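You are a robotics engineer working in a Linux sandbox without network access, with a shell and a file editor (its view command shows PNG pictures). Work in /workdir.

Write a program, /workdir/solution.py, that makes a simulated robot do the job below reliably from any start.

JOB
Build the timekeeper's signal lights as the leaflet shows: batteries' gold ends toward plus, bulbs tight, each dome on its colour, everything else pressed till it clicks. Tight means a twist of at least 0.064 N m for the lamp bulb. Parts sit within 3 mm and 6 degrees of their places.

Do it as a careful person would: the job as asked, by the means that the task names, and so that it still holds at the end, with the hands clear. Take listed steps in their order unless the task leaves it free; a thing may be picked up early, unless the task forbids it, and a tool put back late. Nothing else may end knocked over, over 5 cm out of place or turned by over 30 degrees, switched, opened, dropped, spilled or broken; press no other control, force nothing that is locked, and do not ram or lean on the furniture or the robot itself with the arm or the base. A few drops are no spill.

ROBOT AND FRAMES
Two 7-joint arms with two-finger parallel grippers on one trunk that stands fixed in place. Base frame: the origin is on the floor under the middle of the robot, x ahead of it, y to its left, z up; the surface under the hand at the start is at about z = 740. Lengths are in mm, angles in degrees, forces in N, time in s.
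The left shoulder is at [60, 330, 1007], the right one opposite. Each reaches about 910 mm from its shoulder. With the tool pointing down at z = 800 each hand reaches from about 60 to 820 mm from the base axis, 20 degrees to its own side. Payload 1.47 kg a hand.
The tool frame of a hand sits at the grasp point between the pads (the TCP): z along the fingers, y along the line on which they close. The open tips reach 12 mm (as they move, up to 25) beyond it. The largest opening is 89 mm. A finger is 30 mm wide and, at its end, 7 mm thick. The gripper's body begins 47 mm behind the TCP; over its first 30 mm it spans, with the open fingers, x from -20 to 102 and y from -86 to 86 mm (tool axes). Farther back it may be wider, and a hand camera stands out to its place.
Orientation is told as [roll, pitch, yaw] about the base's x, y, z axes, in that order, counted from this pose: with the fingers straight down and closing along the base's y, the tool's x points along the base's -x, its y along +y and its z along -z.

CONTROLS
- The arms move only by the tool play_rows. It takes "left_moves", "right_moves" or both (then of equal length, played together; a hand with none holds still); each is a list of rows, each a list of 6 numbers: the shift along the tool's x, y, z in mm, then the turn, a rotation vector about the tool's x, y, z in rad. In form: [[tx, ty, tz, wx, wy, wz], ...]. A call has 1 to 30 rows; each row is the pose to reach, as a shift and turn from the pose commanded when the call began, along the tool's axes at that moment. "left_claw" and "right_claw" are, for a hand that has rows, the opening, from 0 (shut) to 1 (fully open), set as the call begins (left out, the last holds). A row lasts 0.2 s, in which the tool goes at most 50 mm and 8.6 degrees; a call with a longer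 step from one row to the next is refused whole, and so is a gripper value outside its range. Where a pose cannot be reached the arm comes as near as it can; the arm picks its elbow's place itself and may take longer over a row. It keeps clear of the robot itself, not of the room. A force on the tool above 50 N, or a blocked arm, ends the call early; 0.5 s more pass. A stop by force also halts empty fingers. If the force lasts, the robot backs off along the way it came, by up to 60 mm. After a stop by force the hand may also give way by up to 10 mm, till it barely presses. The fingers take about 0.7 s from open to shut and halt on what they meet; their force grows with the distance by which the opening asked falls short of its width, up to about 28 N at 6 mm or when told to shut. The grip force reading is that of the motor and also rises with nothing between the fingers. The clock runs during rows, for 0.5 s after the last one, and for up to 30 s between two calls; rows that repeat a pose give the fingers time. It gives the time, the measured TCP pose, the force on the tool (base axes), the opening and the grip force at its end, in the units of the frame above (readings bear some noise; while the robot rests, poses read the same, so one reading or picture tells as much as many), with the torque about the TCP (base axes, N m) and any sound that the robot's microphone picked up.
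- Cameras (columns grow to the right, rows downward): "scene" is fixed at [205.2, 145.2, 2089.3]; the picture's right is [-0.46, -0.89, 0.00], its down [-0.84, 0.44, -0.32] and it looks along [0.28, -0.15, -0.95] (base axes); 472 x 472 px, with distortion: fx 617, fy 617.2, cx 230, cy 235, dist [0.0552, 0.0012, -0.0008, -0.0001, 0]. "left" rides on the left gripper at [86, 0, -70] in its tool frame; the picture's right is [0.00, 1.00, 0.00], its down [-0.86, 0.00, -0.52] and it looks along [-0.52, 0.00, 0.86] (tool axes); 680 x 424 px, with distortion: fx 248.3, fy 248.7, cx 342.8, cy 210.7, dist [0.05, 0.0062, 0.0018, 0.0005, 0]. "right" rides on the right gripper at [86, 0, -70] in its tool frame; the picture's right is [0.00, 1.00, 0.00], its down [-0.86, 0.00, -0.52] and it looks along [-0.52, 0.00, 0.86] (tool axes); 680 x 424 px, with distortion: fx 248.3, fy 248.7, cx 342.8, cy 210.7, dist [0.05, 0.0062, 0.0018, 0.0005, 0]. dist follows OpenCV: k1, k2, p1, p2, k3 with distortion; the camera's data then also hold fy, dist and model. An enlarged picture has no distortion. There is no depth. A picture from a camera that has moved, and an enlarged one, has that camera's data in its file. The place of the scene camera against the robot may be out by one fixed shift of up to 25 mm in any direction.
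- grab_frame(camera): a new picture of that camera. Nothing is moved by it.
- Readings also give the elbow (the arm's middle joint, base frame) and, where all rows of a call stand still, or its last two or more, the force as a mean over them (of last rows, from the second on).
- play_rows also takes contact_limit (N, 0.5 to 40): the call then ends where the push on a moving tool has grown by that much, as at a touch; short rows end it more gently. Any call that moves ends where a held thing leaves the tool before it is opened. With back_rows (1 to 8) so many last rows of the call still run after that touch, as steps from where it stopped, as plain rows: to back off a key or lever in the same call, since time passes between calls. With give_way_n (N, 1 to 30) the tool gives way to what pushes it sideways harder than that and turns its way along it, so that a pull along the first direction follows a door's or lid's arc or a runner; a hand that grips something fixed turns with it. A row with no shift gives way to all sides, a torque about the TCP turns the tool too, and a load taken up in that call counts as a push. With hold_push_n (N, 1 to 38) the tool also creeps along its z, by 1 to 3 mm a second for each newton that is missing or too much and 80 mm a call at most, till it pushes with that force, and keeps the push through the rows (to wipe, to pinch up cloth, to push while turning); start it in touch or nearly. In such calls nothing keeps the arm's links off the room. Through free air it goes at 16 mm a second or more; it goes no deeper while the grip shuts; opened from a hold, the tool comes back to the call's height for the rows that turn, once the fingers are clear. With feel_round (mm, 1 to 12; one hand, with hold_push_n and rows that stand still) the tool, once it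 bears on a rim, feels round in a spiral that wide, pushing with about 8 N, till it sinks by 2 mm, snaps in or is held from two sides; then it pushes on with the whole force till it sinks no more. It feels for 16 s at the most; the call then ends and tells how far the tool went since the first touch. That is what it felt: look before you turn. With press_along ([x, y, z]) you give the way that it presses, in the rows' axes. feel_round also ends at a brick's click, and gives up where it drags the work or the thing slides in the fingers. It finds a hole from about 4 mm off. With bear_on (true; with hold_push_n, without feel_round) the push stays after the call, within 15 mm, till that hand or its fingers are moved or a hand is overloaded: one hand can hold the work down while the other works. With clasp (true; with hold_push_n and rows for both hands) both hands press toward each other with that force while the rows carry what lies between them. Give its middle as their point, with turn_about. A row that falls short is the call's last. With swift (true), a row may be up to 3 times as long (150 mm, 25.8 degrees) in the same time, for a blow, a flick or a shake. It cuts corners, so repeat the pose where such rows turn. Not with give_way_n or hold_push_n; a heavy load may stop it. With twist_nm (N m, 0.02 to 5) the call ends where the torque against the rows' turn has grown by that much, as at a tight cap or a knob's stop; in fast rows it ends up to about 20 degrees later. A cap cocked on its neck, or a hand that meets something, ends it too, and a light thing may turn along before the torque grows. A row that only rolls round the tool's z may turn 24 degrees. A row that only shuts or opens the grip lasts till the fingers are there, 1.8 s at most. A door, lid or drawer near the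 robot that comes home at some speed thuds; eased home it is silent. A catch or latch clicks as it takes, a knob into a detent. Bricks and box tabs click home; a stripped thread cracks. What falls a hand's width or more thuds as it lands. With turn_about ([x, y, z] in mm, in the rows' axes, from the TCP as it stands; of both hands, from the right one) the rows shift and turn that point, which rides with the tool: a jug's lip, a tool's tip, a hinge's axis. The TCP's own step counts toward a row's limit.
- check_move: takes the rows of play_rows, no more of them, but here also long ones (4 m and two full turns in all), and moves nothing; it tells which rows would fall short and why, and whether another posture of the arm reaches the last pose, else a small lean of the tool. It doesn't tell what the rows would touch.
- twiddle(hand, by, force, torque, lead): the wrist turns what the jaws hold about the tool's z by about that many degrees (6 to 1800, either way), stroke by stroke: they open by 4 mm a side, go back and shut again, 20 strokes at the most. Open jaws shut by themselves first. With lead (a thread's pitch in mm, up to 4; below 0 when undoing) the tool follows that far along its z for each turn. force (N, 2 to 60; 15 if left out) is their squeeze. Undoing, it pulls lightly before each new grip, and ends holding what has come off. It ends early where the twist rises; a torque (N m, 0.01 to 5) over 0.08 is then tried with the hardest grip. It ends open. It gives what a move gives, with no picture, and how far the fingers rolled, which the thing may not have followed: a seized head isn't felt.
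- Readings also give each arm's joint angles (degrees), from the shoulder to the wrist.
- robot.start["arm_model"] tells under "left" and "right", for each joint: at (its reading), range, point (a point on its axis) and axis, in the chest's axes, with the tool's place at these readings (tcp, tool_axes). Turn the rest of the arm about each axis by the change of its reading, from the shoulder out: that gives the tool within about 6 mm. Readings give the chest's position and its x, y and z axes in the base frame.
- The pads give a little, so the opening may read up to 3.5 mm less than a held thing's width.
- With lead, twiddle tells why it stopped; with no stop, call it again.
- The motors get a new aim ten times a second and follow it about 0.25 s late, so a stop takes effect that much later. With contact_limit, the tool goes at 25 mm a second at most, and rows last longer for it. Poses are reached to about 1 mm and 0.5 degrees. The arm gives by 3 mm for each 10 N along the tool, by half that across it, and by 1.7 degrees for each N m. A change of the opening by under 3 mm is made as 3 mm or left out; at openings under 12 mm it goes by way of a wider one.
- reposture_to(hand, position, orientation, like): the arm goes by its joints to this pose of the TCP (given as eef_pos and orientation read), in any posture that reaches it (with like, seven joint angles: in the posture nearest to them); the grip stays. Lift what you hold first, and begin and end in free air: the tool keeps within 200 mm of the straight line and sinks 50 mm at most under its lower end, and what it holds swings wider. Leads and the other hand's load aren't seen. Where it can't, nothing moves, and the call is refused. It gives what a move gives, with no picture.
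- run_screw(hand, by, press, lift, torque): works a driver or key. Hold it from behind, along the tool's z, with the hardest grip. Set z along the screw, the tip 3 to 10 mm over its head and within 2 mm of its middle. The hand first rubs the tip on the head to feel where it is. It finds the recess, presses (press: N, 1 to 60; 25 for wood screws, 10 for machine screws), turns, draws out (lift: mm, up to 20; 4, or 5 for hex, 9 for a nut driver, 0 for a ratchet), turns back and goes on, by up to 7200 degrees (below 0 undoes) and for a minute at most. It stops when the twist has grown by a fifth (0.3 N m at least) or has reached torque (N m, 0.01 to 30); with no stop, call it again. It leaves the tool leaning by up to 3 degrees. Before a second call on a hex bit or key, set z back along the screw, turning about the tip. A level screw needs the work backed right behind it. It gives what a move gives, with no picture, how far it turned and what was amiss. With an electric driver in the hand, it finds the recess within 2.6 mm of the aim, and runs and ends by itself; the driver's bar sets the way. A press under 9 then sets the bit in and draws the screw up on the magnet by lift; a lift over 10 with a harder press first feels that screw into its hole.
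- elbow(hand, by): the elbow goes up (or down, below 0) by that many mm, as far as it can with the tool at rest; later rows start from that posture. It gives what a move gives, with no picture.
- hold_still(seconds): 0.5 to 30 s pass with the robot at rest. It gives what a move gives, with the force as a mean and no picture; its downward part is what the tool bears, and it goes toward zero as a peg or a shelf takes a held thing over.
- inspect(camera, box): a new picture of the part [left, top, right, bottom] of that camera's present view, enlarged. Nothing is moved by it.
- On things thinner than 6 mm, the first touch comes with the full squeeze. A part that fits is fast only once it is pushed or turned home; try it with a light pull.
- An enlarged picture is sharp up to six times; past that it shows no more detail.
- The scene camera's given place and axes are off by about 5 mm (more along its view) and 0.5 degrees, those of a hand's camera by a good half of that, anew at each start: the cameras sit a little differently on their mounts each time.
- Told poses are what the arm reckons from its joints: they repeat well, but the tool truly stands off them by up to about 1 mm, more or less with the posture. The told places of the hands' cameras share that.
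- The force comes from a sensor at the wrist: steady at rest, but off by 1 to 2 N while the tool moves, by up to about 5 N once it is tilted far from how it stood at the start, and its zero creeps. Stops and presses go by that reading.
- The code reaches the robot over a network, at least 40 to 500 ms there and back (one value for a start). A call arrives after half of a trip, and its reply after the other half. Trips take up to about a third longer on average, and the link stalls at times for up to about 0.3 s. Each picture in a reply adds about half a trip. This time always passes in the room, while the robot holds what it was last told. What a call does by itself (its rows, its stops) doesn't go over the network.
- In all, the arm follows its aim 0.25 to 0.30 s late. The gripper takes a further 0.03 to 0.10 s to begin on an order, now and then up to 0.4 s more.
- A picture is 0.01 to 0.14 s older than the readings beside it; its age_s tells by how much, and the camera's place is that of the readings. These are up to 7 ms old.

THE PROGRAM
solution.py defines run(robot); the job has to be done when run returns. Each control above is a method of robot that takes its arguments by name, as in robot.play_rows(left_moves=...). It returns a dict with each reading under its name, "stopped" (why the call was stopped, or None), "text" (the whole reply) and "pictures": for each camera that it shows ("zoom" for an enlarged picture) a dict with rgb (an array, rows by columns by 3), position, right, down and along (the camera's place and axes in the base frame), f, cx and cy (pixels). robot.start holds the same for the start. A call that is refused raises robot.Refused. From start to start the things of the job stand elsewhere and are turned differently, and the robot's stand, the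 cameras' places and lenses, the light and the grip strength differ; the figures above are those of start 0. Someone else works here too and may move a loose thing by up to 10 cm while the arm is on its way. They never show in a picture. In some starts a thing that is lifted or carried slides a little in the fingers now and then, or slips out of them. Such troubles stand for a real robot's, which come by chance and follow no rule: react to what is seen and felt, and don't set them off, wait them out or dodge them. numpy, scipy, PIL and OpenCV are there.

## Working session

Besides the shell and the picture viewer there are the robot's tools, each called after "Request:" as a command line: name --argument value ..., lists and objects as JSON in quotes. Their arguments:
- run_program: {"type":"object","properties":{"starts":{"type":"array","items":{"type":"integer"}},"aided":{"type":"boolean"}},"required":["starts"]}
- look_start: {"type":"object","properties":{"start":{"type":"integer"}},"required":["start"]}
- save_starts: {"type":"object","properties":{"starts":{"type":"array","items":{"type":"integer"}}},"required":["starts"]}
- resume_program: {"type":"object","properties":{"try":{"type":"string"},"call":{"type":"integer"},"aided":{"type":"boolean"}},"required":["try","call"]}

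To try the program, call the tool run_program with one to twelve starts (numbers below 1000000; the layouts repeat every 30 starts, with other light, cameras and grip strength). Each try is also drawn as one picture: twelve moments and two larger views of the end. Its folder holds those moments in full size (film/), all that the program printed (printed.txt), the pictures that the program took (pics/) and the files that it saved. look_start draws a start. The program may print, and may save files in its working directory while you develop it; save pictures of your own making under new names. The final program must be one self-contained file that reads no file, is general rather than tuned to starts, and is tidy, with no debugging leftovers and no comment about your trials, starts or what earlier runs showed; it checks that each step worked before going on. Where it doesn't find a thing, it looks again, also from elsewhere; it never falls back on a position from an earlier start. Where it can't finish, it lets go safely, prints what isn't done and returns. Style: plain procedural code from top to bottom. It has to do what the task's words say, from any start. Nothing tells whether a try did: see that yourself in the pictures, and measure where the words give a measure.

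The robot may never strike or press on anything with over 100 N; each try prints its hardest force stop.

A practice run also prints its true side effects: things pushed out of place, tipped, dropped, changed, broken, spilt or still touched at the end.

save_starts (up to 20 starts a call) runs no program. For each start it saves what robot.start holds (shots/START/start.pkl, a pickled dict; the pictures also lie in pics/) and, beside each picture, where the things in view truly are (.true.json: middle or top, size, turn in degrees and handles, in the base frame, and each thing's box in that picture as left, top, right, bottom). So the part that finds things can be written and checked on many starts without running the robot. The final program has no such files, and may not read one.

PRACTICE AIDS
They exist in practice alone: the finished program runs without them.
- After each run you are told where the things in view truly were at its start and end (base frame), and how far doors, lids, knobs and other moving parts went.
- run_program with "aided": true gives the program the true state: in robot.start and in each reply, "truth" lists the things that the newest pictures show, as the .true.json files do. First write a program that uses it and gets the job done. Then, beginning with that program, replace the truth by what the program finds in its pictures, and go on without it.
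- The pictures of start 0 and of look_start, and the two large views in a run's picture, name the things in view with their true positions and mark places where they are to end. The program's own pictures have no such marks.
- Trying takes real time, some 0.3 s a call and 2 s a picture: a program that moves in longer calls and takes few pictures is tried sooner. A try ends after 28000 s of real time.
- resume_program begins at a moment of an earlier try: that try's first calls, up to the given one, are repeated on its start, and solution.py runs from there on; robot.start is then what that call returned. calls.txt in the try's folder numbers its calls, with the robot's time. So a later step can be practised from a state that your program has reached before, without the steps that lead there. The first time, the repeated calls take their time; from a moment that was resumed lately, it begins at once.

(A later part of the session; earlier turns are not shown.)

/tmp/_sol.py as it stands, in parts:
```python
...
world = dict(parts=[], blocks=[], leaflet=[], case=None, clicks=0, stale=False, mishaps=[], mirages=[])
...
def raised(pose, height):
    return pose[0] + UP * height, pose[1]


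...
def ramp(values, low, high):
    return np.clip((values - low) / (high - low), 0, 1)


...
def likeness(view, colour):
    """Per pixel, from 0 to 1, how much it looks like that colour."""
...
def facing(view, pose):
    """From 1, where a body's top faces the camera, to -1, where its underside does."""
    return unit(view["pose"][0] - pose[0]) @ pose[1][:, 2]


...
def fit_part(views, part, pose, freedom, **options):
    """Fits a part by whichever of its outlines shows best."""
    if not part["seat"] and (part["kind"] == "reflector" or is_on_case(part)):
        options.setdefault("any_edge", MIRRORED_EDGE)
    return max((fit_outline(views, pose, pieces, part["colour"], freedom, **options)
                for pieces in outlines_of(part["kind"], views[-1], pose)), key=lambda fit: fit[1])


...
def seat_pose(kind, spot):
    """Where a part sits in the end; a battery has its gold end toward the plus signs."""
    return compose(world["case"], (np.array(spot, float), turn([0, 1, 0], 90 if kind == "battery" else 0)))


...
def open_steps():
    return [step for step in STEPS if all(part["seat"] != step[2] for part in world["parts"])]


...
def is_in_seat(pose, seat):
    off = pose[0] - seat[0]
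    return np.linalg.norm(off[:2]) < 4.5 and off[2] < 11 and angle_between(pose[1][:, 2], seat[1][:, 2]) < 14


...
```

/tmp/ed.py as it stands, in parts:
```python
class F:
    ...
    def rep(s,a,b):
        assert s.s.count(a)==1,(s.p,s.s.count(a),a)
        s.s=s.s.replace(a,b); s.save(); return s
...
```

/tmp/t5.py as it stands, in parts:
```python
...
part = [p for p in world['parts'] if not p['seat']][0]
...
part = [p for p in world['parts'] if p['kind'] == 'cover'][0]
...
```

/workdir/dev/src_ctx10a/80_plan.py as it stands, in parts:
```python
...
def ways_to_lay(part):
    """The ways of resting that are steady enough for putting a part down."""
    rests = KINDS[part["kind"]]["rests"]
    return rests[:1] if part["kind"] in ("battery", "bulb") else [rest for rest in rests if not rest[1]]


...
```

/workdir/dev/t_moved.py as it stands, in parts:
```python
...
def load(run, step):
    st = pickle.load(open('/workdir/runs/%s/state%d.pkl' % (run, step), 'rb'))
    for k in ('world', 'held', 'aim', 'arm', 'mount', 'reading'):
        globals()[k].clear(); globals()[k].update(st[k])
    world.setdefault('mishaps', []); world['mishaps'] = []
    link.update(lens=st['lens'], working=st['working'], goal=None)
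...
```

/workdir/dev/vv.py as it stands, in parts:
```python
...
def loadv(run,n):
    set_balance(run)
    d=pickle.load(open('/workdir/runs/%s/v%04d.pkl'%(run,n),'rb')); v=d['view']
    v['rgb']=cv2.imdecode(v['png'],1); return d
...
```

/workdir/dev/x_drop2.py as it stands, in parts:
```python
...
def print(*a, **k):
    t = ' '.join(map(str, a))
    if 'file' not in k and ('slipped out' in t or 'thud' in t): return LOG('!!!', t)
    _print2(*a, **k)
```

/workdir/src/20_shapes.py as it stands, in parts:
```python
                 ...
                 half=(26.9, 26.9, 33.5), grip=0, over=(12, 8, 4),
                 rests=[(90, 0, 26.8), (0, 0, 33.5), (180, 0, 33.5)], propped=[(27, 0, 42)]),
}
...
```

```bash
cd /workdir; sed -n '/DROP dome/,$p' runs/047_start1009/log.txt | grep -v "travel repo\|park" | cut -c1-170 | head -120
```

```text
!!! DROP dome 110 mm pitch 42
!!! Setback: the dome has slipped out
  #713 1524s <module>/recover play l [740.9  -4.9 938.1] F[0.1 0.1 1.4] op 0.0   J63,59,-41,67,-47,50,106
    case ok=True d[-0.3  0.9] dyaw 0.20 [-0.5  0. ]
  CHART [('dom', [726.0, 146.0], 0.98), ('dom', [751.0, 4.0], 0.82), ('dom', [730.0, -148.0], 0.65)]
  #732 1554s go_to_view/travel play l [701.3  33.7 872.5] F[-0.1  0.1  0.7] op 0.0   J23,38,0,84,2,38,-7
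    fit fit_loose dome d[0.  0.1 0. ] rot 0.9 edge 0.19 seen 1.00 est-true [-0.7  6.4 -7.2] tilt 135
    fit fit_loose dome d[-0. -0.  0.] rot 0.1 edge 0.44 seen 1.00 est-true [10.6  3.2 -7.2] tilt 135
  PLAN dome [762.6   1.2 766.8] cost 94 right to_seat False lean 15/15 [ 660.  -300.   766.8]
  #734 1568s close_in/set_opening play r [ 229.9 -620.  1029.7] F[-0.2 -0.4  0.5] op 74.5   J-60,-27,0,133,0,75,0
  #740 1580s close_in/travel play r [760.2  -0.1 826.6] F[0.  0.2 0.5] op 74.5   J25,65,0,43,-1,56,5
    fit fit_loose dome d[ 0.8  0.3 -0.3] rot 0.3 edge 0.23 seen 1.00 est-true [11.4  3.5 -7.5] tilt 135
    fit close_in dome d[ 1.   0.3 -0. ] rot 0.3 edge 0.24 seen 1.00 est-true [12.3  3.8 -7.5] tilt 135
!!! Setback: the dome is not between the fingers
  #742 1583s <module>/recover play r [760.3   0.1 899.9] F[0.  0.3 0.5] op 74.5   J25,65,0,30,-1,68,5
    fit fit_loose dome d[-0.9  0.4  0. ] rot 2.6 edge 0.44 seen 1.00 est-true [ 9.7  3.6 -7.2] tilt 135
    fit fit_loose dome d[ 0.  0. -0.] rot 0.0 edge 0.47 seen 1.00 est-true [ 6.9  8.3 -7.2] tilt 135
  PLAN dome [758.9   6.3 766.8] cost 101 left to_seat False lean 15/0 [670.  350.  766.8]
  #745 1600s close_in/set_opening play l [ 230.   620.5 1029.8] F[-0.3  0.2  0.1] op 74.1   J-60,-27,0,132,0,75,0
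  #751 1614s close_in/travel play l [749.4  18.3 824.6] F[-0.1  0.3  0.5] op 74.1   J20,60,4,53,3,53,-118
    fit fit_loose dome d[ 0.2 -0.1  0.2] rot 0.3 edge 0.32 seen 1.00 est-true [ 7.1  8.3 -7. ] tilt 135
    fit close_in dome d[ 0.8 -0.1  0. ] rot 0.8 edge 0.22 seen 1.00 est-true [ 7.9  8.2 -7. ] tilt 135
!!! Setback: the dome is not between the fingers
  #753 1617s <module>/recover play l [748.3  17.5 899.8] F[-0.2  0.5  0.6] op 74.1   J20,56,5,46,2,63,-117
    fit fit_loose dome d[0.6 0.  0. ] rot 1.8 edge 0.48 seen 1.00 est-true [ 7.5  8.4 -7.2] tilt 135
    fit fit_loose dome d[0. 0. 0.] rot 0.0 edge 0.46 seen 1.00 est-true [10.2  3.7 -7.2] tilt 135
  #756 1622s pluck/set_opening play l [729.8  56.6 872.6] F[-0.1  0.2  0.4] op 63.2   J14,46,7,70,9,49,-46
  #759 1627s pluck/travel play l [755.4  10.7 831.7] F[0.1 0.3 0.5] op 63.2   J25,66,-1,40,1,61,46
  #760 1631s make_grippable/pluck play l [757.6   3.5 782.5] F[0.  0.2 0.6] op 63.2 {'contact_limit': 5}  J25,72,-1,36,1,59,46
  #761 1633s make_grippable/pluck play l [757.6   3.6 782.5] F[-0.1  0.3  0.8] op 54.1   J25,72,-1,36,1,59,46
  #762 1636s make_grippable/pluck play l [758.1   3.2 831.9] F[-0.1  0.3  0.4] op 54.1   J25,70,-1,31,1,65,46
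  #766 1646s put_aside/set_down play l [379.7   3.2 782.7] F[0.1 0.6 1. ] op 53.7 {'contact_limit': 4} ['stopped in row 20 (left hand): the force on the tool changed by a
  #767 1648s set_down/let_go play l [379.7   3.2 782.7] F[0.  0.4 0.6] op 68.3   J41,12,4,140,2,17,-47
  #768 1650s set_down/let_go play l [374.4   3.8 827.4] F[-0.2  0.3  0.5] op 68.3   J40,4,4,140,2,24,-47
!!! pluck dome True
    fit fit_loose dome d[-6.2 -0.5  0. ] rot 8.2 edge 0.47 seen 1.00 est-true [ -0.2 -10.5  -6.2] tilt 134
    fit fit_loose dome d[ 0. -0.  0.] rot 0.0 edge 0.47 seen 1.00 est-true [-5.2 -9.1 -6.2] tilt 134
  PLAN dome [368.8   0.9 766.8] cost 47 left to_seat True lean 30/60 [606.9 115.1 811.5]
  #772 1657s close_in/set_opening play l [379.6  58.3 872.3] F[-0.1  0.3  0.1] op 73.4   J37,-7,-1,145,28,33,-76
    fit fit_loose dome d[ 0. -0.  0.] rot 0.1 edge 0.23 seen 1.00 est-true [-5.2 -9.1 -6.2] tilt 134
    fit close_in dome d[-0.5  0.2 -0. ] rot 0.0 edge 0.02 seen 1.00 est-true [-5.6 -8.8 -6.2] tilt 134
!!! Setback: the dome is not between the fingers
  #776 1662s <module>/recover play l [366.2  -3.5 899.4] F[0.3 0.8 0.4] op 73.4   J61,13,-2,113,-25,72,-45
    fit fit_loose dome d[ 1.8 -0.3  0. ] rot 3.7 edge 0.48 seen 1.00 est-true [-3.4 -9.4 -6.2] tilt 134
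    fit fit_loose dome d[0. 0. 0.] rot 0.0 edge 0.48 seen 1.00 est-true [-3.4 -9.4 -6.2] tilt 134
  PLAN dome [370.6   0.6 766.8] cost 50 left to_seat True lean 60/30 [606.9 115.1 811.5]
    fit fit_loose dome d[ 0.  -0.1  0.1] rot 0.3 edge 0.39 seen 1.00 est-true [-3.4 -9.5 -6.1] tilt 134
    fit close_in dome d[-0.3 -0.3  0. ] rot 0.5 edge 0.38 seen 1.00 est-true [-3.6 -9.8 -6.1] tilt 134
!!! Setback: the dome is not between the fingers
  #784 1679s <module>/recover play l [367.5  -7.2 900.5] F[0.8 0.9 0.5] op 73.4   J77,34,-12,93,-33,98,141
    fit fit_loose dome d[-0.5 -1.   0. ] rot 0.6 edge 0.45 seen 1.00 est-true [ -3.9 -10.3  -6.2] tilt 134
    fit fit_loose dome d[-0.  0.  0.] rot 0.0 edge 0.45 seen 1.00 est-true [ -3.9 -10.4  -6.2] tilt 134
  PLAN dome [370.1  -0.4 766.8] cost 51 left to_seat True lean 30/60 [606.9 115.1 811.5]
    fit fit_loose dome d[-0.1  0.1 -0. ] rot 0.7 edge 0.39 seen 1.00 est-true [ -4.  -10.3  -6.2] tilt 134
    fit close_in dome d[ 0.1  0.4 -0. ] rot 0.3 edge 0.35 seen 1.00 est-true [-3.9 -9.9 -6.2] tilt 134
!!! Setback: the dome is not between the fingers
  #790 1688s <module>/recover play l [367.9  -4.8 899.7] F[0.4 0.9 0.3] op 73.4   J63,14,-5,111,-23,74,136
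    fit fit_loose dome d[-0.6  0.3  0. ] rot 0.6 edge 0.46 seen 1.00 est-true [ -4.5 -10.1  -6.2] tilt 134
    fit fit_loose dome d[ 0. -0.  0.] rot 0.0 edge 0.46 seen 1.00 est-true [ -4.5 -10.1  -6.2] tilt 134
!!! drag dome
  #793 1693s stroke/set_opening play l [311.4  -0.9 872.5] F[-0.2  0.5  0.8] op 0.0   J53,-7,5,145,-27,35,80
  #795 1697s drag_clear/stroke play l [372.8   7.2 840.1] F[0.2 0.4 1.5] op 0.0 {'contact_limit': 3} ['stopped in row 9 (left hand): the force on the tool changed by as m
  #796 1698s drag_clear/stroke play l [372.9   7.  840. ] F[0.1 0.2 2.8] op 0.0   J47,7,-1,131,0,41,45
  #797 1705s drag_clear/stroke play l [313.8  40.7 839.4] F[0.  0.5 0. ] op 0.0 {'contact_limit': 8}  J48,-3,0,144,0,39,49
  #798 1708s drag_clear/stroke play l [313.8  41.5 883.3] F[0.  0.6 0.2] op 0.0   J48,-9,0,142,0,47,48
  #799 1709s stroke/set_opening play l [313.9  41.4 883.5] F[0.1 0.6 0.2] op 59.8   J48,-9,0,142,0,47,48
    fit fit_loose dome d[5.  0.4 0. ] rot 2.0 edge 0.11 seen 1.00 est-true [-11.8   1.3  -7.2] tilt 130
    fit fit_loose dome d[-0. -0. -0.] rot 0.0 edge 0.44 seen 1.00 est-true [ -2.8 -11.1  -7.2] tilt 130
  PLAN dome [359.2   1.9 766.8] cost 57 left to_seat True lean 30/60 [606.9 115.1 811.5]
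  #802 1715s close_in/set_opening play l [287.1  13.9 872.4] F[-0.3  0.3  0.9] op 74.1   J52,-12,8,150,-26,35,80
    fit fit_loose dome d[-0.1 -0.1  0. ] rot 0.1 edge 0.22 seen 1.00 est-true [ -2.9 -11.2  -7.2] tilt 130
    fit close_in dome d[-0.2  0.1  0. ] rot 0.2 edge 0.02 seen 1.00 est-true [ -3.1 -11.1  -7.2] tilt 130
!!! Setback: the dome is not between the fingers
  #806 1722s <module>/recover play l [356.7  -2.8 900.1] F[0.5 0.4 0.3] op 74.1   J61,12,-1,113,-24,73,-43
    fit fit_loose dome d[-0.4  1.4 -0. ] rot 3.3 edge 0.48 seen 1.00 est-true [-3.2 -9.7 -7.2] tilt 130
    fit fit_loose dome d[-0. -0.  0.] rot 0.0 edge 0.48 seen 1.00 est-true [-7.  -6.8 -7.2] tilt 130
  PLAN dome [355.    6.2 766.8] cost 55 right to_seat True lean 60/30 [606.9 115.1 811.5]
    fit fit_loose dome d[-0.2  0.   0. ] rot 0.5 edge 0.38 seen 1.00 est-true [-7.2 -6.8 -7.1] tilt 130
    fit close_in dome d[-0.7  0.2  0. ] rot 0.2 edge 0.40 seen 1.00 est-true [-8.  -6.6 -7.1] tilt 130
  #815 1740s bring/take play r [348.7  -0.4 811.5] F[0.3 0.1 0.9] op 68.3   J50,34,0,162,4,-76,0
  #816 1743s bring/take play r [347.8  -0.2 772.4] F[ 0.5 -0.1  0.8] op 68.3 {'contact_limit': 6}  J52,45,0,157,4,-82,2
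  #817 1745s bring/take play r [347.7  -0.1 772.4] F[ 0.2 -0.1  0.9] op 53.0   J52,45,0,157,4,-82,2
  #818 1747s bring/take play r [347.7  -0.2 822. ] F[0.1 0.1 0. ] op 53.0   J52,31,0,163,5,-74,1
  #819+ reposture_to REFUSED it found no way there; nothing moved {'hand': 'right', 'position': [605.7700640502592, 107.23737517168854, 950.0194197135056], 'orientation':
  #819+ reposture_to REFUSED it found no way there; nothing moved {'hand': 'right', 'position': [526.0453712930525, 136.22422345381767, 925.7260143471078], 'orientation':
    case ok=False d[0. 0.] dyaw 0.00 [-0.5  0. ]
    case ok=True d[-0.8 -0. ] dyaw -0.18 [-1.3  0. ]
    fit fit_in_hand dome d[-0.   0.3  2.2] rot 0.0 edge 0.34 seen 1.00 est-true [-4.6  7.2 10.4] tilt 139
    fit fit_in_hand dome d[-1.7  0.3 -1.2] rot 0.1 edge 0.36 seen 1.00 est-true [-4.7  7.3 10.3] tilt 139
    fit fit_in_hand dome d[-0.2  0.  -0. ] rot 0.0 edge 0.12 seen 1.00 est-true [-4.3  7.2  4.5] tilt 139
    fit fit_in_hand dome d[-0.2  0.1 -0.1] rot 0.0 edge 0.10 seen 1.00 est-true [-4.7  7.7 -0.4] tilt 139
    fit fit_in_hand dome d[-0.2  0.4 -0.1] rot 0.1 edge 0.19 seen 1.00 est-true [-4.   5.8 16.5] tilt 139
    fit fit_in_hand dome d[-0.5  0.3  2.8] rot 0.4 edge 0.38 seen 1.00 est-true [-5.   7.7 10.1] tilt 139
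    fit fit_in_hand dome d[0.5 0.3 2.6] rot 1.7 edge 0.34 seen 1.00 est-true [-4.4  6.9  9.8] tilt 139
    fit fit_in_hand dome d[1.6 0.7 2.3] rot 0.3 edge 0.47 seen 1.00 est-true [-4.3  5.8  9.5] tilt 139
    fit fit_in_hand dome d[1.2 0.3 1.8] rot 0.7 edge 0.17 seen 1.00 est-true [-4.   6.1 10.2] tilt 139
    fit fit_in_hand dome d[ 0.9  0.6 -1. ] rot 0.6 edge 0.19 seen 1.00 est-true [-4.   5.5  6.8] tilt 139
    fit fit_in_hand dome d[-1.7  0.2 -2.8] rot 1.2 edge 0.33 seen 1.00 est-true [-4.4  7.   9.6] tilt 139
  #829 1763s set_in_seat/line_up play r [610.1 109.7 892.1] F[ 0.9 -1.4 -0.3] op 53.0   J24,55,11,50,21,74,84
    case ok=False d[0. 0.] dyaw -0.00 [-1.3  0. ]
    fit fit_in_hand dome d[-0.8  0.1  0.4] rot 0.0 edge 0.39 seen 1.00 est-true [-5.   7.  10.1] tilt 139
    fit fit_in_hand dome d[ 0.3  0.  -0.9] rot 0.1 edge 0.22 seen 1.00 est-true [-4.3  6.   6.7] tilt 139
    fit fit_in_hand dome d[-0.2 -0.5  0.1] rot 0.1 edge 0.18 seen 1.00 est-true [-4.6  7.5  2.2] tilt 139
    fit fit_in_hand dome d[ 0.4 -0.7  0.2] rot 0.0 edge 0.16 seen 1.00 est-true [-4.5  7.6 -3.2] tilt 139
    fit fit_in_hand dome d[ 0.4 -0.1  0. ] rot 0.1 edge 0.19 seen 1.00 est-true [-4.   5.6 13.8] tilt 139
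    fit fit_in_hand dome d[-0.9 -0.1  0.7] rot 0.2 edge 0.41 seen 1.00 est-true [-5.   7.3  9.9] tilt 139
    fit fit_in_hand dome d[ 0.1 -0.1  0.5] rot 0.9 edge 0.35 seen 1.00 est-true [-4.5  6.4  9.6] tilt 139
    fit fit_in_hand dome d[0.8 0.1 0.5] rot 0.4 edge 0.48 seen 1.00 est-true [-4.4  5.8  9.3] tilt 139
    fit fit_in_hand dome d[-0.1 -0.   1.1] rot 2.1 edge 0.28 seen 1.00 est-true [-4.8  6.8  9.2] tilt 139
    fit fit_in_hand dome d[1.4 0.2 0.1] rot 1.4 edge 0.16 seen 1.00 est-true [-4.4  5.8  3.3] tilt 139
    fit fit_in_hand dome d[ 0.8 -0.2  0.2] rot 0.2 edge 0.12 seen 1.00 est-true [-4.4  6.4  3.5] tilt 139
  #832 1766s set_in_seat/line_up play r [610.7 108.5 892.2] F[ 0.9 -1.  -0.2] op 53.0   J24,55,11,51,21,74,84
  #833 1767s bring/set_in_seat play r [610.9 108.4 889. ] F[ 0.6 -1.2  0.4] op 53.0 {'contact_limit': 5} ['stopped in row 4 (right hand): the force on the tool changed by
    height over 66.5
  #834 1784s bring/set_in_seat play r [614.8 110.6 888.6] F[ 1.6 -0.9  6.7] op 53.0 {'hold_push_n': 12, 'feel_round': 4} ['the right tool went since the first touch: [3.9
  #835 1787s set_in_seat/ease_off play r [613.7 109.2 888.7] F[ 1.6 -1.5  2. ] op 53.0 {'hold_push_n': 1.5}  J24,56,11,49,21,75,84
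    height over 66.2
    height over 66.2
  #836 1788s bring/set_in_seat play r [613.1 109.9 911.6] F[ 1.2 -1.4 -0.3] op 53.0   J24,56,11,46,20,78,86
    case ok=False d[0. 0.] dyaw -0.00 [-1.3  0. ]
```

```bash
cd /workdir; cat > dev/t_rests.py <<'E'
import glob,pickle,collections,sys
seen=collections.defaultdict(set)
for f in sorted(glob.glob('/workdir/runs/0[2-9][0-9]_start*/v*.pkl')):
    try: d=pickle.load(open(f,'rb'))
    except Exception: continue
    if not d.get('truth') or d.get('held') or 'who' not in d: continue
    case=[t for t in d['truth'] if t['name']=='signal case']
    for t in d['truth']:
        k=t['name'].split()[-1]
        if k in('reflector','cover','cap','dome','bulb','battery') and t['centre'][2]<(803 if k=='cover' else 783) and not (k=='cover' and 790<t['centre'][2]<799):
            seen[(k,int(round(t.get('tilt',0)/5)*5),int(round(t['centre'][2]-740)))].add(f.split('/')[3][1:].replace('_start','/')+':%d,%d'%(round(t['centre'][0],-1),round(t['centre'][1],-1)))
for k in sorted(seen): print(k,len(seen[k]),sorted(seen[k])[-2:] if len(seen[k])<12 else '')
E
time python dev/t_rests.py
```

```text
('battery', 0, 13) 157 
('battery', 5, 13) 6 ['47/1001:660,320', '47/1004:430,270']
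('battery', 5, 15) 1 ['26/31:660,130']
('battery', 5, 16) 3 ['26/32:630,320', '32/32:630,320']
('battery', 10, 13) 5 ['35/41:370,80', '47/1004:430,280']
('battery', 15, 13) 4 ['34/36:430,220', '34/39:500,420']
('battery', 15, 18) 4 ['43/2032:530,140', '47/1012:530,140']
('battery', 20, 13) 3 ['23/13:560,320', '47/1012:560,300']
('battery', 25, 13) 8 ['47/1010:400,200', '47/1012:450,-30']
('battery', 30, 13) 3 ['23/28:420,340', '34/39:500,420']
('battery', 35, 13) 3 ['21/16:550,340', '26/38:420,550']
('battery', 40, 13) 2 ['23/13:730,240', '34/39:500,420']
('battery', 45, 13) 12 
('battery', 55, 13) 2 ['26/38:420,550', '37/51:860,-60']
('battery', 60, -727) 1 ['47/1002:330,250']
('battery', 60, 13) 4 ['26/38:550,50', '37/53:300,30']
('battery', 60, 17) 1 ['37/53:510,250']
('battery', 65, 13) 5 ['26/38:460,420', '47/1009:410,110']
('battery', 70, 13) 1 ['20/11:680,340']
('battery', 75, 13) 2 ['26/38:450,420', '34/35:420,110']
('battery', 80, 13) 1 ['26/38:450,410']
('battery', 85, 13) 2 ['26/38:450,420', '47/1009:450,150']
('battery', 90, 13) 1 ['26/38:560,80']
('battery', 90, 25) 14 
('battery', 95, 13) 2 ['26/38:450,420', '34/40:350,10']
('battery', 100, 13) 1 ['26/38:450,410']
('battery', 115, 13) 1 ['47/1001:640,340']
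('battery', 120, 13) 2 ['26/13:730,430', '34/36:470,300']
('battery', 135, 13) 1 ['26/52:720,-60']
('battery', 140, 13) 1 ['35/41:410,80']
('battery', 155, 13) 4 ['35/41:540,320', '47/1001:540,320']
('battery', 160, 13) 2 ['20/11:570,320', '26/5:420,410']
('battery', 165, 13) 2 ['35/43:370,150', '47/1002:490,450']
('battery', 175, 13) 1 ['20/12:340,300']
('battery', 180, 13) 3 ['47/1011:620,460', '47/1011:780,190']
('bulb', 0, 26) 4 ['47/1009:370,-120', '47/1009:390,-20']
('bulb', 75, -728) 2 ['34/40:0,-670', '34/40:40,-630']
('bulb', 75, 12) 342 
('bulb', 80, 12) 1 ['35/43:820,30']
('bulb', 85, 13) 3 ['34/35:770,160', '37/51:640,300']
('bulb', 110, 19) 1 ['47/1008:610,-210']
('bulb', 125, 40) 2 ['37/51:680,-20', '37/51:690,-20']
('bulb', 130, 41) 1 ['37/51:680,-20']
('bulb', 135, 40) 1 ['37/51:670,-20']
('bulb', 135, 41) 1 ['37/51:670,-20']
('bulb', 140, 37) 1 ['37/51:670,-20']
('bulb', 145, 38) 1 ['37/51:670,-20']
('bulb', 170, 26) 3 ['37/49:610,-110', '37/49:610,-120']
('bulb', 180, 26) 3 ['26/47:460,-230', '26/5:430,-400']
('cap', 0, 10) 100 
('cap', 90, 16) 14 
('cap', 90, 21) 1 ['23/29:560,280']
('cap', 180, 10) 7 ['35/43:810,-40', '47/1011:540,360']
('cover', 0, 16) 98 
('cover', 0, 17) 1 ['47/1006:700,380']
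('cover', 5, 60) 1 ['32/1056:550,210']
('cover', 85, 59) 2 ['34/33:590,60', '34/33:590,80']
('cover', 90, 20) 21 
('cover', 90, 61) 14 
('cover', 95, 59) 3 ['34/40:580,120', '34/40:580,130']
('cover', 100, 62) 1 ['34/33:600,70']
('cover', 105, 62) 1 ['34/33:600,70']
('cover', 155, 61) 2 ['35/41:630,0', '35/45:570,-70']
('cover', 165, 21) 1 ['20/10:630,260']
('cover', 170, 20) 1 ['20/10:630,260']
('cover', 180, 16) 8 ['47/1005:690,210', '47/1006:770,380']
('dome', 0, 33) 37 
('dome', 25, 42) 1 ['26/52:780,-180']
('dome', 30, 42) 1 ['26/52:770,100']
('dome', 90, -668) 2 ['34/39:200,10', '35/41:210,20']
('dome', 90, 26) 8 ['47/1004:700,10', '47/1004:700,110']
('dome', 90, 27) 303 
('dome', 130, 34) 1 ['47/1009:360,10']
('dome', 135, 33) 1 ['47/1009:370,10']
('dome', 135, 34) 2 ['47/1009:360,-80', '47/1009:750,0']
('dome', 180, 34) 5 ['47/1008:620,90', '47/1010:760,280']
('reflector', 0, 8) 318 
('reflector', 55, 20) 1 ['35/41:730,50']
('reflector', 55, 21) 1 ['23/6:560,-90']
('reflector', 65, 21) 1 ['34/36:690,220']
('reflector', 70, 21) 1 ['47/1007:480,-200']
('reflector', 75, 8) 1 ['37/53:180,360']
('reflector', 80, 5) 1 ['37/53:180,360']
('reflector', 80, 6) 1 ['37/53:180,360']
('reflector', 85, 5) 2 ['35/42:180,-90', '37/53:180,360']
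('reflector', 85, 6) 1 ['35/42:180,-90']
('reflector', 85, 20) 1 ['47/1001:460,-540']
('reflector', 90, -720) 1 ['47/1012:970,290']
('reflector', 90, -719) 2 ['47/1012:150,-460', '47/1012:610,-50']
('reflector', 90, 4) 1 ['37/53:180,360']
('reflector', 90, 5) 2 ['35/42:180,-90', '37/53:180,360']
('reflector', 90, 6) 1 ['35/42:180,-90']
('reflector', 90, 18) 1 ['47/1012:190,-510']
('reflector', 90, 20) 6 ['47/1008:600,-60', '47/1008:650,250']
('reflector', 90, 21) 13 
('reflector', 180, 8) 5 ['47/1008:640,-20', '47/1010:390,-150']
('reflector', 180, 28) 1 ['47/1003:560,-270']
real	0m49.722s
user	0m5.259s
sys	0m5.573s
```

```bash
cd /workdir; python - <<'E'
exec(open('/workdir/dev/ed.py').read())
F('src/20_shapes.py').rep('''rests=[(90, 0, 26.8), (0, 0, 33.5), (180, 0, 33.5)], propped=[(27, 0, 42)]),''','''rests=[(90, 0, 26.8), (0, 0, 33.5), (180, 0, 33.5), (133, 0, 34), (158, 0, 34.3)],
                 propped=[(27, 0, 42)]),''')
F('src/80_plan.py').rep('''    return rests[:1] if part["kind"] in ("battery", "bulb") else [rest for rest in rests if not rest[1]]''','''    return [rest for rest in rests[:{"battery": 1, "bulb": 1, "dome": 2}.get(part["kind"])] if not rest[1]]''')
E
cat dev/b_loc.py; cat dev/b_chart.py; nproc
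```

```text
__name__='x'
exec(open('/workdir/dev/vv.py').read())
rows=[]
for pat in sys.argv[1:]:
  for f in sorted(glob.glob('/workdir/runs/%s/v*.pkl'%pat)):
    d=pickle.load(open(f,'rb')); r=f.split('/')[-2]
    if d['who']!='locate': continue
    S=sorted(glob.glob('/workdir/runs/%s/state*.pkl'%r))
    if not S: continue
    world.update(pickle.load(open(S[0],'rb'))['world']); world['parts']=d['parts']; world['case']=d['case']; part=d['part']
    v=loadv(r,d['n'])['view']; t0=time.time()
    p=find_again(v,part)
    c=[t for t in d['truth'] if t['name'].split()[-1]==part['kind'] and (part['kind']!='dome' or part['colour'] in t['name'])]
    t=min(c,key=lambda t:np.linalg.norm((p or part['pose'])[0]-t['centre'])) if c else None
    if p is None: print(r,d['n'],part['kind'],'NONE believed',part['pose'][0],'%.2f'%part['score'],t and (t['centre'],t['tilt'])); continue
    p,e,_=fit_loose([v],part,p,(3,2,1.2)); tilt=angle_between(p[1][:,2],UP)
    if t is None: print(r,d['n'],part['kind'],'no truth',p[0],tilt,e); continue
    err=p[0]-t['centre']; rows.append((np.linalg.norm(err),time.time()-t0))
    if np.linalg.norm(err)>3 or e<.6 or (part['kind']!='battery' and abs(tilt-t['tilt'])>8): print(r,d['n'],part['kind'],'err',err,'tilt %d/%d'%(tilt,t['tilt']),'edge %.2f'%e)
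print(len(rows),np.percentile(rows,[50,90,100],axis=0).T)
_main=__name__; __name__='x'
exec(open('/workdir/dev/vv.py').read())
__name__=_main
from multiprocessing import Pool
def groups(pats):
    out=[]
    for pat in pats:
        for r in sorted(glob.glob('/workdir/runs/'+pat)):
            g=[]
            for f in sorted(glob.glob(r+'/v*.pkl')):
                d=pickle.load(open(f,'rb'))
                if d['who']=='survey':
                    g.append(d['n'])
                    if len(g)==6: out.append((r.split('/')[-1],g)); g=[]
                else: g=[]
    return out
def one(job):
    r,ns=job; D=[loadv(r,n) for n in ns]; st=pickle.load(open(sorted(glob.glob('/workdir/runs/%s/state*.pkl'%r))[0],'rb'))
    world.update(st['world']); arm.update(st['arm']); world['parts']=D[0]['parts']; t0=time.time()
    views=[corrected(d['view'],st['mount'][d['view']['hand']]) for d in D]
    if ns[0]>30: update_case(views)
    else: world['parts']=[]
    chart_table(views,STEPS[D[0]['step']][:2] if ns[0]>30 else ()); T={}
    for d in D:
        for t in d['truth']:
            if t['name'] in NAMES: T[(t['name'],tuple(np.round(np.array(t['centre'])/25)))]=t
    T=list(T.values()); o=[]; used=set()
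    for m in world['parts']:
        near=[(np.linalg.norm((m['pose'][0]-t['centre'])[:2]),i) for i,t in enumerate(T) if NAMES[t['name']]==m['kind'] and (m['kind']!='dome' or m['colour'] in t['name'])]
        e,i=min(near or [(99,0)])
        if m['seat']: used.add(i); continue
        if e>14: o.append('FALSE %s %s %.2f'%(m['kind'],m['pose'][0].round(),m['score']))
        else:
            used|={j for x,j in near if x<14}; a=angle_between(m['pose'][1][:,2],UP); tt=T[i]['tilt']; f=lambda a:min(a,180-a)
            if m['kind']!='battery' and abs(f(a)-f(tt))>15: o.append('TILT %s %d/%d'%(m['kind'],a,tt))
    o+=['MISS %s %s t%d'%(T[i]['name'],T[i]['centre'],T[i]['tilt']) for i in range(len(T)) if i not in used]
    return r,ns[0],o,time.time()-t0
G=groups(sys.argv[1:]); ts=[]
with Pool(2) as p:
    for r,n,o,t in p.imap(one,G):
        ts.append(t)
        if o: print(r,n,o,flush=True)
print(len(G),'groups; time',np.percentile(ts,[50,100]))
2
```

```bash
cd /workdir; sed -n '/STEP 6/,$p' runs/047_start1012/log.txt | grep -v "travel repo\|park\|fit_in_hand" | cut -c1-190 | head -75
```

```text
STEP 6 reflector metal call 446 real 1133
    fit fit_loose reflector d[-1.8  1.3 -0.1] rot 0.0 edge 0.96 seen 1.00 est-true [ 0.7  1.5 -0. ] tilt 0
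    fit fit_loose reflector d[-0.  -0.  -0.1] rot 0.0 edge 0.96 seen 1.00 est-true [ 0.6  1.5 -0.2] tilt 0
  PLAN reflector [ 254.6 -215.5  747.8] cost 53 left to_seat True lean 15/15 [ 605.6 -148.3  786. ]
  #449 864s close_in/set_opening play l [ 230.   620.4 1030.2] F[ 0.  -0.4 -0.5] op 61.2   J-60,-27,0,132,0,75,0
    fit fit_loose reflector d[-0.3 -0.2 -0.5] rot 0.0 edge 0.56 seen 1.00 est-true [ 0.4  1.2 -0.6] tilt 0
    fit close_in reflector d[-1.5 -1.7  0.1] rot 0.1 edge 0.96 seen 1.00 est-true [-1.1 -0.5 -0.5] tilt 0
  #455 875s bring/take play l [ 258.4 -214.2  812.5] F[-0.1 -0.4 -0.4] op 55.1   J57,31,9,102,14,46,-95
  #456 878s bring/take play l [ 259.  -214.5  772.3] F[-0.2 -0.7  0. ] op 55.1 {'contact_limit': 6}  J56,35,9,103,14,41,-96
  #457 880s bring/take play l [ 258.5 -214.6  772.4] F[ 0.1 -0.5 -0.2] op 39.6   J56,35,9,103,14,41,-96
  #458 882s bring/take play l [ 258.7 -213.9  822.4] F[ 0.2 -0.7 -0.5] op 39.6   J56,30,10,102,13,47,-94
    case ok=True d[-0.5 -1.2] dyaw 0.10 [-2.  -0.2]
  #463 889s set_in_seat/line_up play l [ 601.6 -144.9  842.6] F[-0.1 -0.7 -1. ] op 39.6   J40,46,0,74,0,43,-5
    case ok=True d[-0.1 -0.3] dyaw 0.00 [-2.  -0.5]
  #466 891s set_in_seat/line_up play l [ 601.9 -147.3  843.5] F[-0.2 -1.  -0.7] op 39.6   J40,47,0,72,0,46,-4
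  #467 896s bring/set_in_seat play l [ 601.9 -146.5  811.6] F[-0.5 -0.5 -0.7] op 39.6 {'contact_limit': 5} ['stopped in row 23 (left hand): the force on the tool changed by as much as was as
    height over 0.3
    height over 0.3
  #468 898s set_in_seat/let_go play l [ 602.  -146.6  812. ] F[ 0.  -0.6 -0.7] op 54.7   J40,50,0,73,0,42,-4
  #469 900s set_in_seat/let_go play l [ 601.5 -146.8  858.2] F[-0.5 -0.7 -0.6] op 54.7   J40,46,0,71,0,47,-4
    case ok=True d[0.2 0.1] dyaw -0.03 [-1.9 -0.4]
    fit shows_in_seat reflector d[-0.3 -0.1  1.7] rot 1.6 edge 0.46 seen 1.00 est-true [-2.   0.3  3.7] tilt 0
    case ok=True d[-0.4  0.7] dyaw -0.03 [-2.3  0.2]
    fit shows_in_seat reflector d[-0.8 -0.7  6.5] rot 0.1 edge 0.51 seen 1.00 est-true [-2.9  0.3  8.5] tilt 0
!!! Setback: the reflector did not show in its seat
  #475 904s <module>/recover play l [ 554.5 -120.1  901.5] F[-0.4 -0.7 -0.5] op 54.7   J45,29,-2,94,-5,37,16
    case ok=True d[-0.3 -0.4] dyaw 0.01 [-2.5 -0.1]
    fit shows_in_seat reflector d[-1.4 -0.6  1.6] rot 0.1 edge 0.33 seen 1.00 est-true [-3.8  0.   3.6] tilt 0
    case ok=True d[ 0.3 -1. ] dyaw -0.04 [-2.2 -1.1]
    fit shows_in_seat reflector d[-0.9 -0.4  3.7] rot 0.1 edge 0.40 seen 1.00 est-true [-3.  -0.8  5.7] tilt 0
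!!! Setback: the reflector did not show in its seat
  #481 908s <module>/recover play l [575.4 -98.5 901.5] F[-0.1 -0.4 -0.6] op 54.7   J34,30,3,92,8,39,-27
    case ok=True d[0.6 1.4] dyaw 1.26 [-1.6  0.3]
  CHART [('dom', [740.0, 94.0], 0.96), ('dom', [435.0, -126.0], 0.86), ('bul', [302.0, -292.0], 0.81), ('bul', [770.0, -306.0], 0.79), ('dom', [743.0, -203.0], 0.7), ('bul', [721.0, -108.0],
    case ok=True d[ 0.1 -0.1] dyaw 0.09 [-1.5  0.1]
  CHART [('dom', [740.0, 94.0], 0.96), ('bul', [770.0, -305.0], 0.88), ('dom', [435.0, -126.0], 0.86), ('dom', [743.0, -203.0], 0.7), ('bul', [303.0, -292.0], 0.82), ('bul', [721.0, -108.0],
    case ok=True d[-0. -0.] dyaw 0.04 [-1.5  0.1]
  CHART [('dom', [740.0, 94.0], 0.96), ('dom', [433.0, -124.0], 0.96), ('bul', [770.0, -305.0], 0.88), ('bul', [717.0, -108.0], 0.87), ('bul', [302.0, -293.0], 0.84), ('dom', [743.0, -203.0]
  #528 1030s survey/travel play r [ 336.4 -460.  1069.2] F[ 0.4  0.1 -0.1] op 54.7   J-25,-46,-3,142,5,70,-29
    case ok=True d[ 0. -0.] dyaw 0.01 [-1.5  0.1]
  CHART [('dom', [433.0, -124.0], 0.96), ('dom', [740.0, 94.0], 0.96), ('bul', [770.0, -305.0], 0.89), ('bul', [302.0, -293.0], 0.84), ('bul', [717.0, -108.0], 0.87), ('dom', [743.0, -203.0]
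  #542 1078s locate_on_case/set_opening play l [463.5  24.2 966.5] F[-0.9 -0.7 -1. ] op 88.9   J47,-10,-8,149,10,-2,-12
  #547 1087s locate_on_case/set_opening play r [ 593.2 -189.6  930.1] F[0.1 0.2 0.3] op 88.9   J-10,23,11,100,40,71,-118
    case ok=True d[ 0.1 -0.9] dyaw -1.05 [-1.4 -0.8]
  FALLEN reflector 0.81 at [ 82.7  34.2 786.1] tilt 172 est-true [-1.3 -0.5  0.1] tilt 0
  PLAN reflector [ 605.7 -150.5  786.1] cost 644 right to_seat False lean 8/0 [390.  10. 748.]
  #552 1126s close_in/set_opening play r [ 229.8 -620.  1029.9] F[0.5 0.2 0.2] op 60.8   J-59,-28,0,133,0,74,0
    fit fit_loose reflector d[ 0.2 -0.7  0.3] rot 0.3 edge 0.53 seen 1.00 est-true [-1.1 -1.2  0.3] tilt 0
    fit fit_loose reflector d[0.4 0.7 2.4] rot 7.8 edge 0.71 seen 1.00 est-true [-0.9  0.1  2.5] tilt 0
    fit close_in reflector d[ 0.2 -0.1  0.1] rot 0.1 edge 0.95 seen 1.00 est-true [-0.6  0.   2.6] tilt 0
  #556 1135s bring/take play r [ 605.2 -149.8  854.1] F[0.4 0.3 0.3] op 54.7   J18,26,0,101,0,51,121
  #557 1138s bring/take play r [ 606.3 -149.5  813.8] F[0.6 0.2 0.3] op 54.7 {'contact_limit': 6}  J18,29,0,102,0,46,121
  #558 1140s bring/take play r [ 606.4 -149.4  814.1] F[0.6 0.2 0.3] op 40.0   J18,29,0,102,0,46,121
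  #559 1142s bring/take play r [ 606.  -149.6  864.4] F[0.5 0.3 0. ] op 40.0   J18,25,0,100,0,53,121
!!! Setback: the reflector sits too badly in the fingers
  #564 1150s <module>/recover play r [389.1   9.7 901.2] F[0.5 0.3 0.1] op 40.0   J44,5,1,122,0,52,46
!!! Setback: the arm stopped on its way: stopped (right hand): the held thing left the tool; the commanded pose is now the measured one
  #566 1154s <module>/recover play r [ 606.  -358.3  900.3] F[0.5 0.2 0. ] op 0.0   J-2,18,0,105,0,56,38
!!!   [569] travel ['heard: thud, thud']
  #575 1168s survey/travel play l [ 356.1  230.5 1069.6] F[-0.5 -0.2 -0.9] op 88.9   J18,-45,2,142,-3,68,21
  #578 1172s survey/travel play l [ 525.8  230.3 1069.1] F[-0.2 -0.3 -0.8] op 88.9   J15,-12,-1,118,-4,58,15
  #588 1185s survey/travel play r [ 742.  -340.6 1068.8] F[0.4 0.4 0.2] op 0.0   J-1,30,0,64,0,69,-1
    case ok=True d[1.6 1.2] dyaw -0.08 [0.2 0.4]
  CHART [('dom', [741.0, 93.0], 0.97), ('dom', [436.0, -125.0], 0.92), ('bul', [770.0, -305.0], 0.87), ('bul', [721.0, -108.0], 0.67), ('dom', [741.0, -204.0], 0.7), ('bul', [302.0, -292.0],
    case ok=True d[-0.6  0.1] dyaw -0.22 [-0.4  0.5]
  CHART [('dom', [433.0, -124.0], 0.93), ('dom', [741.0, 93.0], 0.97), ('bul', [718.0, -108.0], 0.88), ('bul', [770.0, -305.0], 0.87), ('dom', [741.0, -204.0], 0.7), ('bul', [302.0, -293.0],
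  #622 1275s survey/travel play l [ 337.7  460.1 1069.1] F[ 0.4 -0.8 -1.1] op 88.9   J-25,-46,-3,142,5,70,-29
    case ok=True d[ 0.1 -0.2] dyaw 0.18 [-0.2  0.3]
  CHART [('dom', [433.0, -124.0], 0.93), ('dom', [741.0, 93.0], 0.97), ('bul', [770.0, -304.0], 0.89), ('bul', [718.0, -108.0], 0.88), ('bul', [302.0, -293.0], 0.82), ('dom', [741.0, -204.0]
    fit fit_loose reflector d[-2.1 -0.1 -0. ] rot 1.1 edge 0.39 seen 1.00 est-true [206.3  16.4 -23.9] tilt 0
    fit fit_loose reflector d[-1.9 -0.3 -1.3] rot 1.7 edge 0.41 seen 1.00 est-true [206.5  16.3 -25.1] tilt 0
    fit fit_loose reflector d[-2.1  0.8 -0. ] rot 2.3 edge 0.64 seen 1.00 est-true [206.3  17.4 -23.9] tilt 0
    fit fit_loose reflector d[-1.7  0.2 -1.3] rot 3.1 edge 0.66 seen 1.00 est-true [206.7  16.8 -25.2] tilt 0
!!! Setback: the reflector is not where it was
  #632 1317s <module>/recover play l [710.9   8.8 899.3] F[ 0.  -0.6 -1.2] op 88.9   J19,34,7,101,0,1,-6
```

```bash
cd /workdir; ls runs/047_start1012/v04[67]*.pkl; cat > dev/b_seat.py <<'E'
__name__='x'
exec(open('/workdir/dev/vv.py').read())
out=[]
for f in sorted(glob.glob('/workdir/runs/0[2-9][0-9]_start*/v*.pkl')):
    try: d=pickle.load(open(f,'rb'))
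    except Exception: continue
    if d.get('who')!='shows_in_seat' or not d.get('part') or d['part']['kind']!='reflector': continue
    r=f.split('/')[-2]; part=d['part']
    c=[t for t in d.get('truth') or [] if t['name'].endswith('reflector')]
    t=min(c,key=lambda t:np.linalg.norm(part['pose'][0]-t['centre'])) if c else None
    out.append((r,d['n'],t))
pickle.dump(out,open('/tmp/seat.pkl','wb'))
rows=[]
for r,n,t in out:
    d=loadv(r,n); v=d['view']; part=d['part']; world.update(case=d['case'],parts=d['parts']); seat=part['pose']
    pose,e,_=fit_part([v],part,raised(seat,2),(3,3,2,2,2,2))
    ok=e>0.48 and is_in_seat(pose,seat); rows.append(e)
    if e<0.62 or not ok or (t and (t['tilt']>5 or np.linalg.norm(t['centre']-seat[0])>4)): print(r,n,'edge %.2f'%e,(pose[0]-seat[0]).round(1),'facing %.2f'%facing(v,seat),ok,t and (np.round(t['centre']-seat[0],1),t['tilt']))
print(len(rows),np.percentile(rows,[0,2,10,50,90]))
E
python dev/b_seat.py; python dev/vv.py 047 2 1012:471 1012:474 1012:477 1012:480
```

```text
runs/047_start1012/v0461.pkl
runs/047_start1012/v0462.pkl
runs/047_start1012/v0464.pkl
runs/047_start1012/v0465.pkl
runs/047_start1012/v0470.pkl
runs/047_start1012/v0471.pkl
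runs/047_start1012/v0473.pkl
runs/047_start1012/v0474.pkl
runs/047_start1012/v0476.pkl
runs/047_start1012/v0477.pkl
runs/047_start1012/v0479.pkl
021_start23 234 edge 0.57 [-0.2 -0.2  0.4] facing 0.85 True (array([-0. ,  0.6, -0. ]), 0)
023_start25 201 edge 0.60 [-0.1  0.3  0.3] facing 0.85 True (array([-0.5,  0.4,  0. ]), 0)
023_start3 468 edge 0.55 [ 0.2 -1.1 -0.2] facing 0.86 True (array([-0.1, -0.2,  0. ]), 0)
026_start13 449 edge 0.45 [-0.2  0.1  3.9] facing 0.93 False (array([1.2, 1.1, 0. ]), 0)
026_start13 452 edge 0.34 [-1.2  0.   4.2] facing 1.00 False (array([1.6, 1. , 0. ]), 0)
026_start13 455 edge 0.51 [-0.5  1.2  3.1] facing 1.00 True (array([1.5, 0.9, 0. ]), 0)
026_start31 455 edge 0.47 [-1.3 -0.4  0.1] facing 0.85 False (array([-1.3,  0.6,  0. ]), 0)
032_start1065 229 edge 0.59 [-0.2 -1.1  0.7] facing 0.86 True (array([ 1.3, -2.4,  0. ]), 0)
032_start1091 239 edge 0.59 [-0.3 -1.   3.2] facing 0.94 True (array([-0.5,  0. ,  0. ]), 0)
034_start33 813 edge 0.43 [ 3.2 -1.4  1.7] facing 0.86 False (array([ 2.8, -1.4, 13. ]), 25)
034_start33 816 edge 0.28 [ 3.7 -0.5  3.4] facing 1.00 False (array([ 2.2, -1.3, 13. ]), 25)
036_start2000 234 edge 0.55 [0.3 0.7 0.7] facing 0.84 True None
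036_start2001 209 edge 0.53 [ 0.7 -0.6  3.5] facing 0.95 True None
036_start2005 246 edge 0.60 [ 1.  -0.2  2.3] facing 0.93 True None
037_start51 397 edge 0.53 [ 0.2 -0.3  4.5] facing 0.94 True (array([0.5, 0.1, 0. ]), 0)
038_start2019 244 edge 0.55 [-1.   0.5  3.1] facing 0.94 True None
038_start2020 236 edge 0.51 [ 0.2 -0.6  4.7] facing 0.94 True None
038_start2021 218 edge 0.55 [0.6 0.2 1.4] facing 0.94 True None
041_start2023 223 edge 0.60 [0.4 0.6 1.4] facing 0.94 True None
041_start2024 242 edge 0.57 [-0.2 -1.   0.6] facing 0.86 True None
041_start2028 247 edge 0.57 [ 0.  -1.3  0. ] facing 0.85 True None
041_start2031 224 edge 0.57 [ 0.1 -0.   3.6] facing 0.93 True None
047_start1004 348 edge 0.60 [ 0.1 -0.1  0.6] facing 0.85 True (array([-0.7, -1. ,  0. ]), 0)
047_start1008 316 edge 0.59 [ 0.1 -1.  -0. ] facing 0.85 True (array([0.2, 0.6, 0. ]), 0)
047_start1012 471 edge 0.46 [-0.3 -0.1  3.7] facing 0.93 False (array([ 1.7, -0.3,  0. ]), 0)
047_start1012 474 edge 0.51 [-0.8 -0.7  8.5] facing 1.00 True (array([ 2.1, -1. ,  0. ]), 0)
047_start1012 477 edge 0.33 [-1.4 -0.6  3.6] facing 1.00 False (array([ 2.4, -0.6,  0. ]), 0)
047_start1012 480 edge 0.40 [-0.9 -0.4  5.7] facing 1.00 False (array([2.1, 0.4, 0. ]), 0)
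271 [0.28 0.45 0.6  0.78 0.93]
```

View /tmp/m.png

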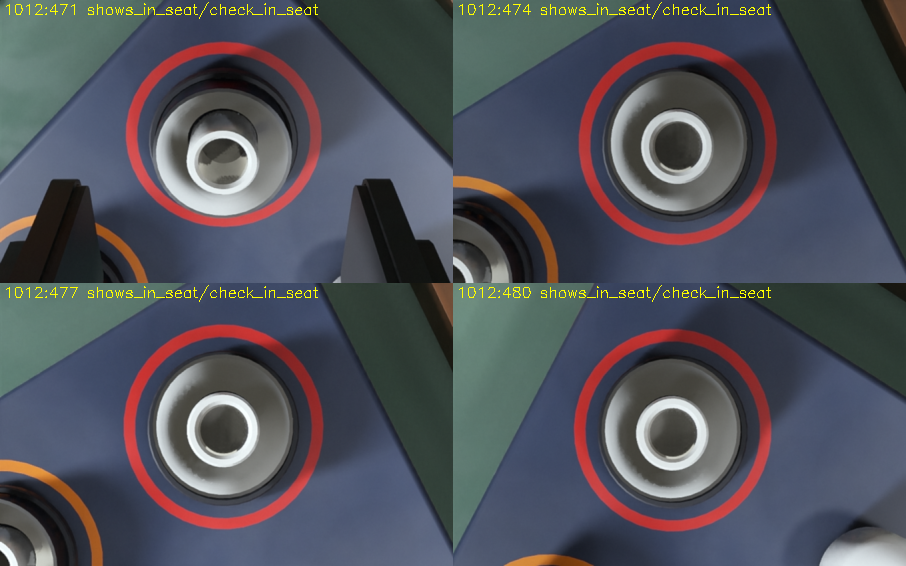

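```bash
cd /workdir; cat > dev/b_seat2.py <<'E'
__name__='x'
exec(open('/workdir/dev/vv.py').read())
out=pickle.load(open('/tmp/seat.pkl','rb'))
V=[('metal',.04),('metal',.15),('metal',.4),('white',.04),('white',.15),('none',.15),('bright',.0),('bright',.04)]
def bright(v):
    likeness(v,'metal'); v['tones']['bright']=ramp(v['tones']['light'],3.6,5.2)
pos=[];neg=[];P=[];N=[]
def score(v,part,seat):
    bright(v); r=[]
    for c,a in V:
        pose,e,s=fit_part([v],dict(part,colour=c),raised(seat,2),(3,3,2,2,2,2),any_edge=a); r.append(e*is_in_seat(pose,seat))
    return r,s
for r,n,t in out:
    d=loadv(r,n); v=d['view']; part=d['part']; world.update(case=d['case'],parts=d['parts']); seat=part['pose']
    sc,_=score(v,part,seat)
    if t and (t['tilt']>5): print('tilted',r,n,np.round(sc,2)); continue
    pos.append(sc); P.append((r,n))
    try: d=loadv(r,n-1)
    except Exception: continue
    v=d['view']
    for k,c,spot in open_steps():
        if k=='reflector':
            sc,s=score(v,part,seat_pose(k,spot))
            if s>0.9 and facing(v,seat_pose(k,spot))>0.75: neg.append(sc); N.append((r,n-1))
pos,neg=np.array(pos),np.array(neg); print(len(pos),len(neg))
for i,x in enumerate(V): print(x,'pos',np.percentile(pos[:,i],[0,1,5,50]),'neg',np.percentile(neg[:,i],[50,90,99,100]))
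pickle.dump((pos,neg,P,N),open('/tmp/seat2.pkl','wb'))
E
time python dev/b_seat2.py
```

```text
tilted 034_start33 813 [0.43 0.55 0.36 0.46 0.55 0.56 0.3  0.33]
tilted 034_start33 816 [0.28 0.37 0.39 0.28 0.4  0.39 0.46 0.32]
269 101
('metal', 0.04) pos [0.33 0.44 0.55 0.78] neg [0.67 0.93 0.96 0.96]
('metal', 0.15) pos [0.58 0.63 0.76 0.89] neg [0.61 0.92 0.95 0.97]
('metal', 0.4) pos [0.6  0.68 0.77 0.9 ] neg [0.53 0.89 0.96 0.98]
('white', 0.04) pos [0.61 0.71 0.76 0.87] neg [0.33 0.38 0.5  0.91]
('white', 0.15) pos [0.64 0.78 0.82 0.91] neg [0.46 0.6  0.73 0.94]
('none', 0.15) pos [0.69 0.76 0.79 0.92] neg [0.52 0.64 0.71 0.71]
('bright', 0.0) pos [0.46 0.48 0.5  0.76] neg [0.24 0.29 0.33 0.34]
('bright', 0.04) pos [0.55 0.67 0.71 0.83] neg [0.32 0.49 0.65 0.77]
real	0m33.172s
user	0m32.471s
sys	0m0.792s
```

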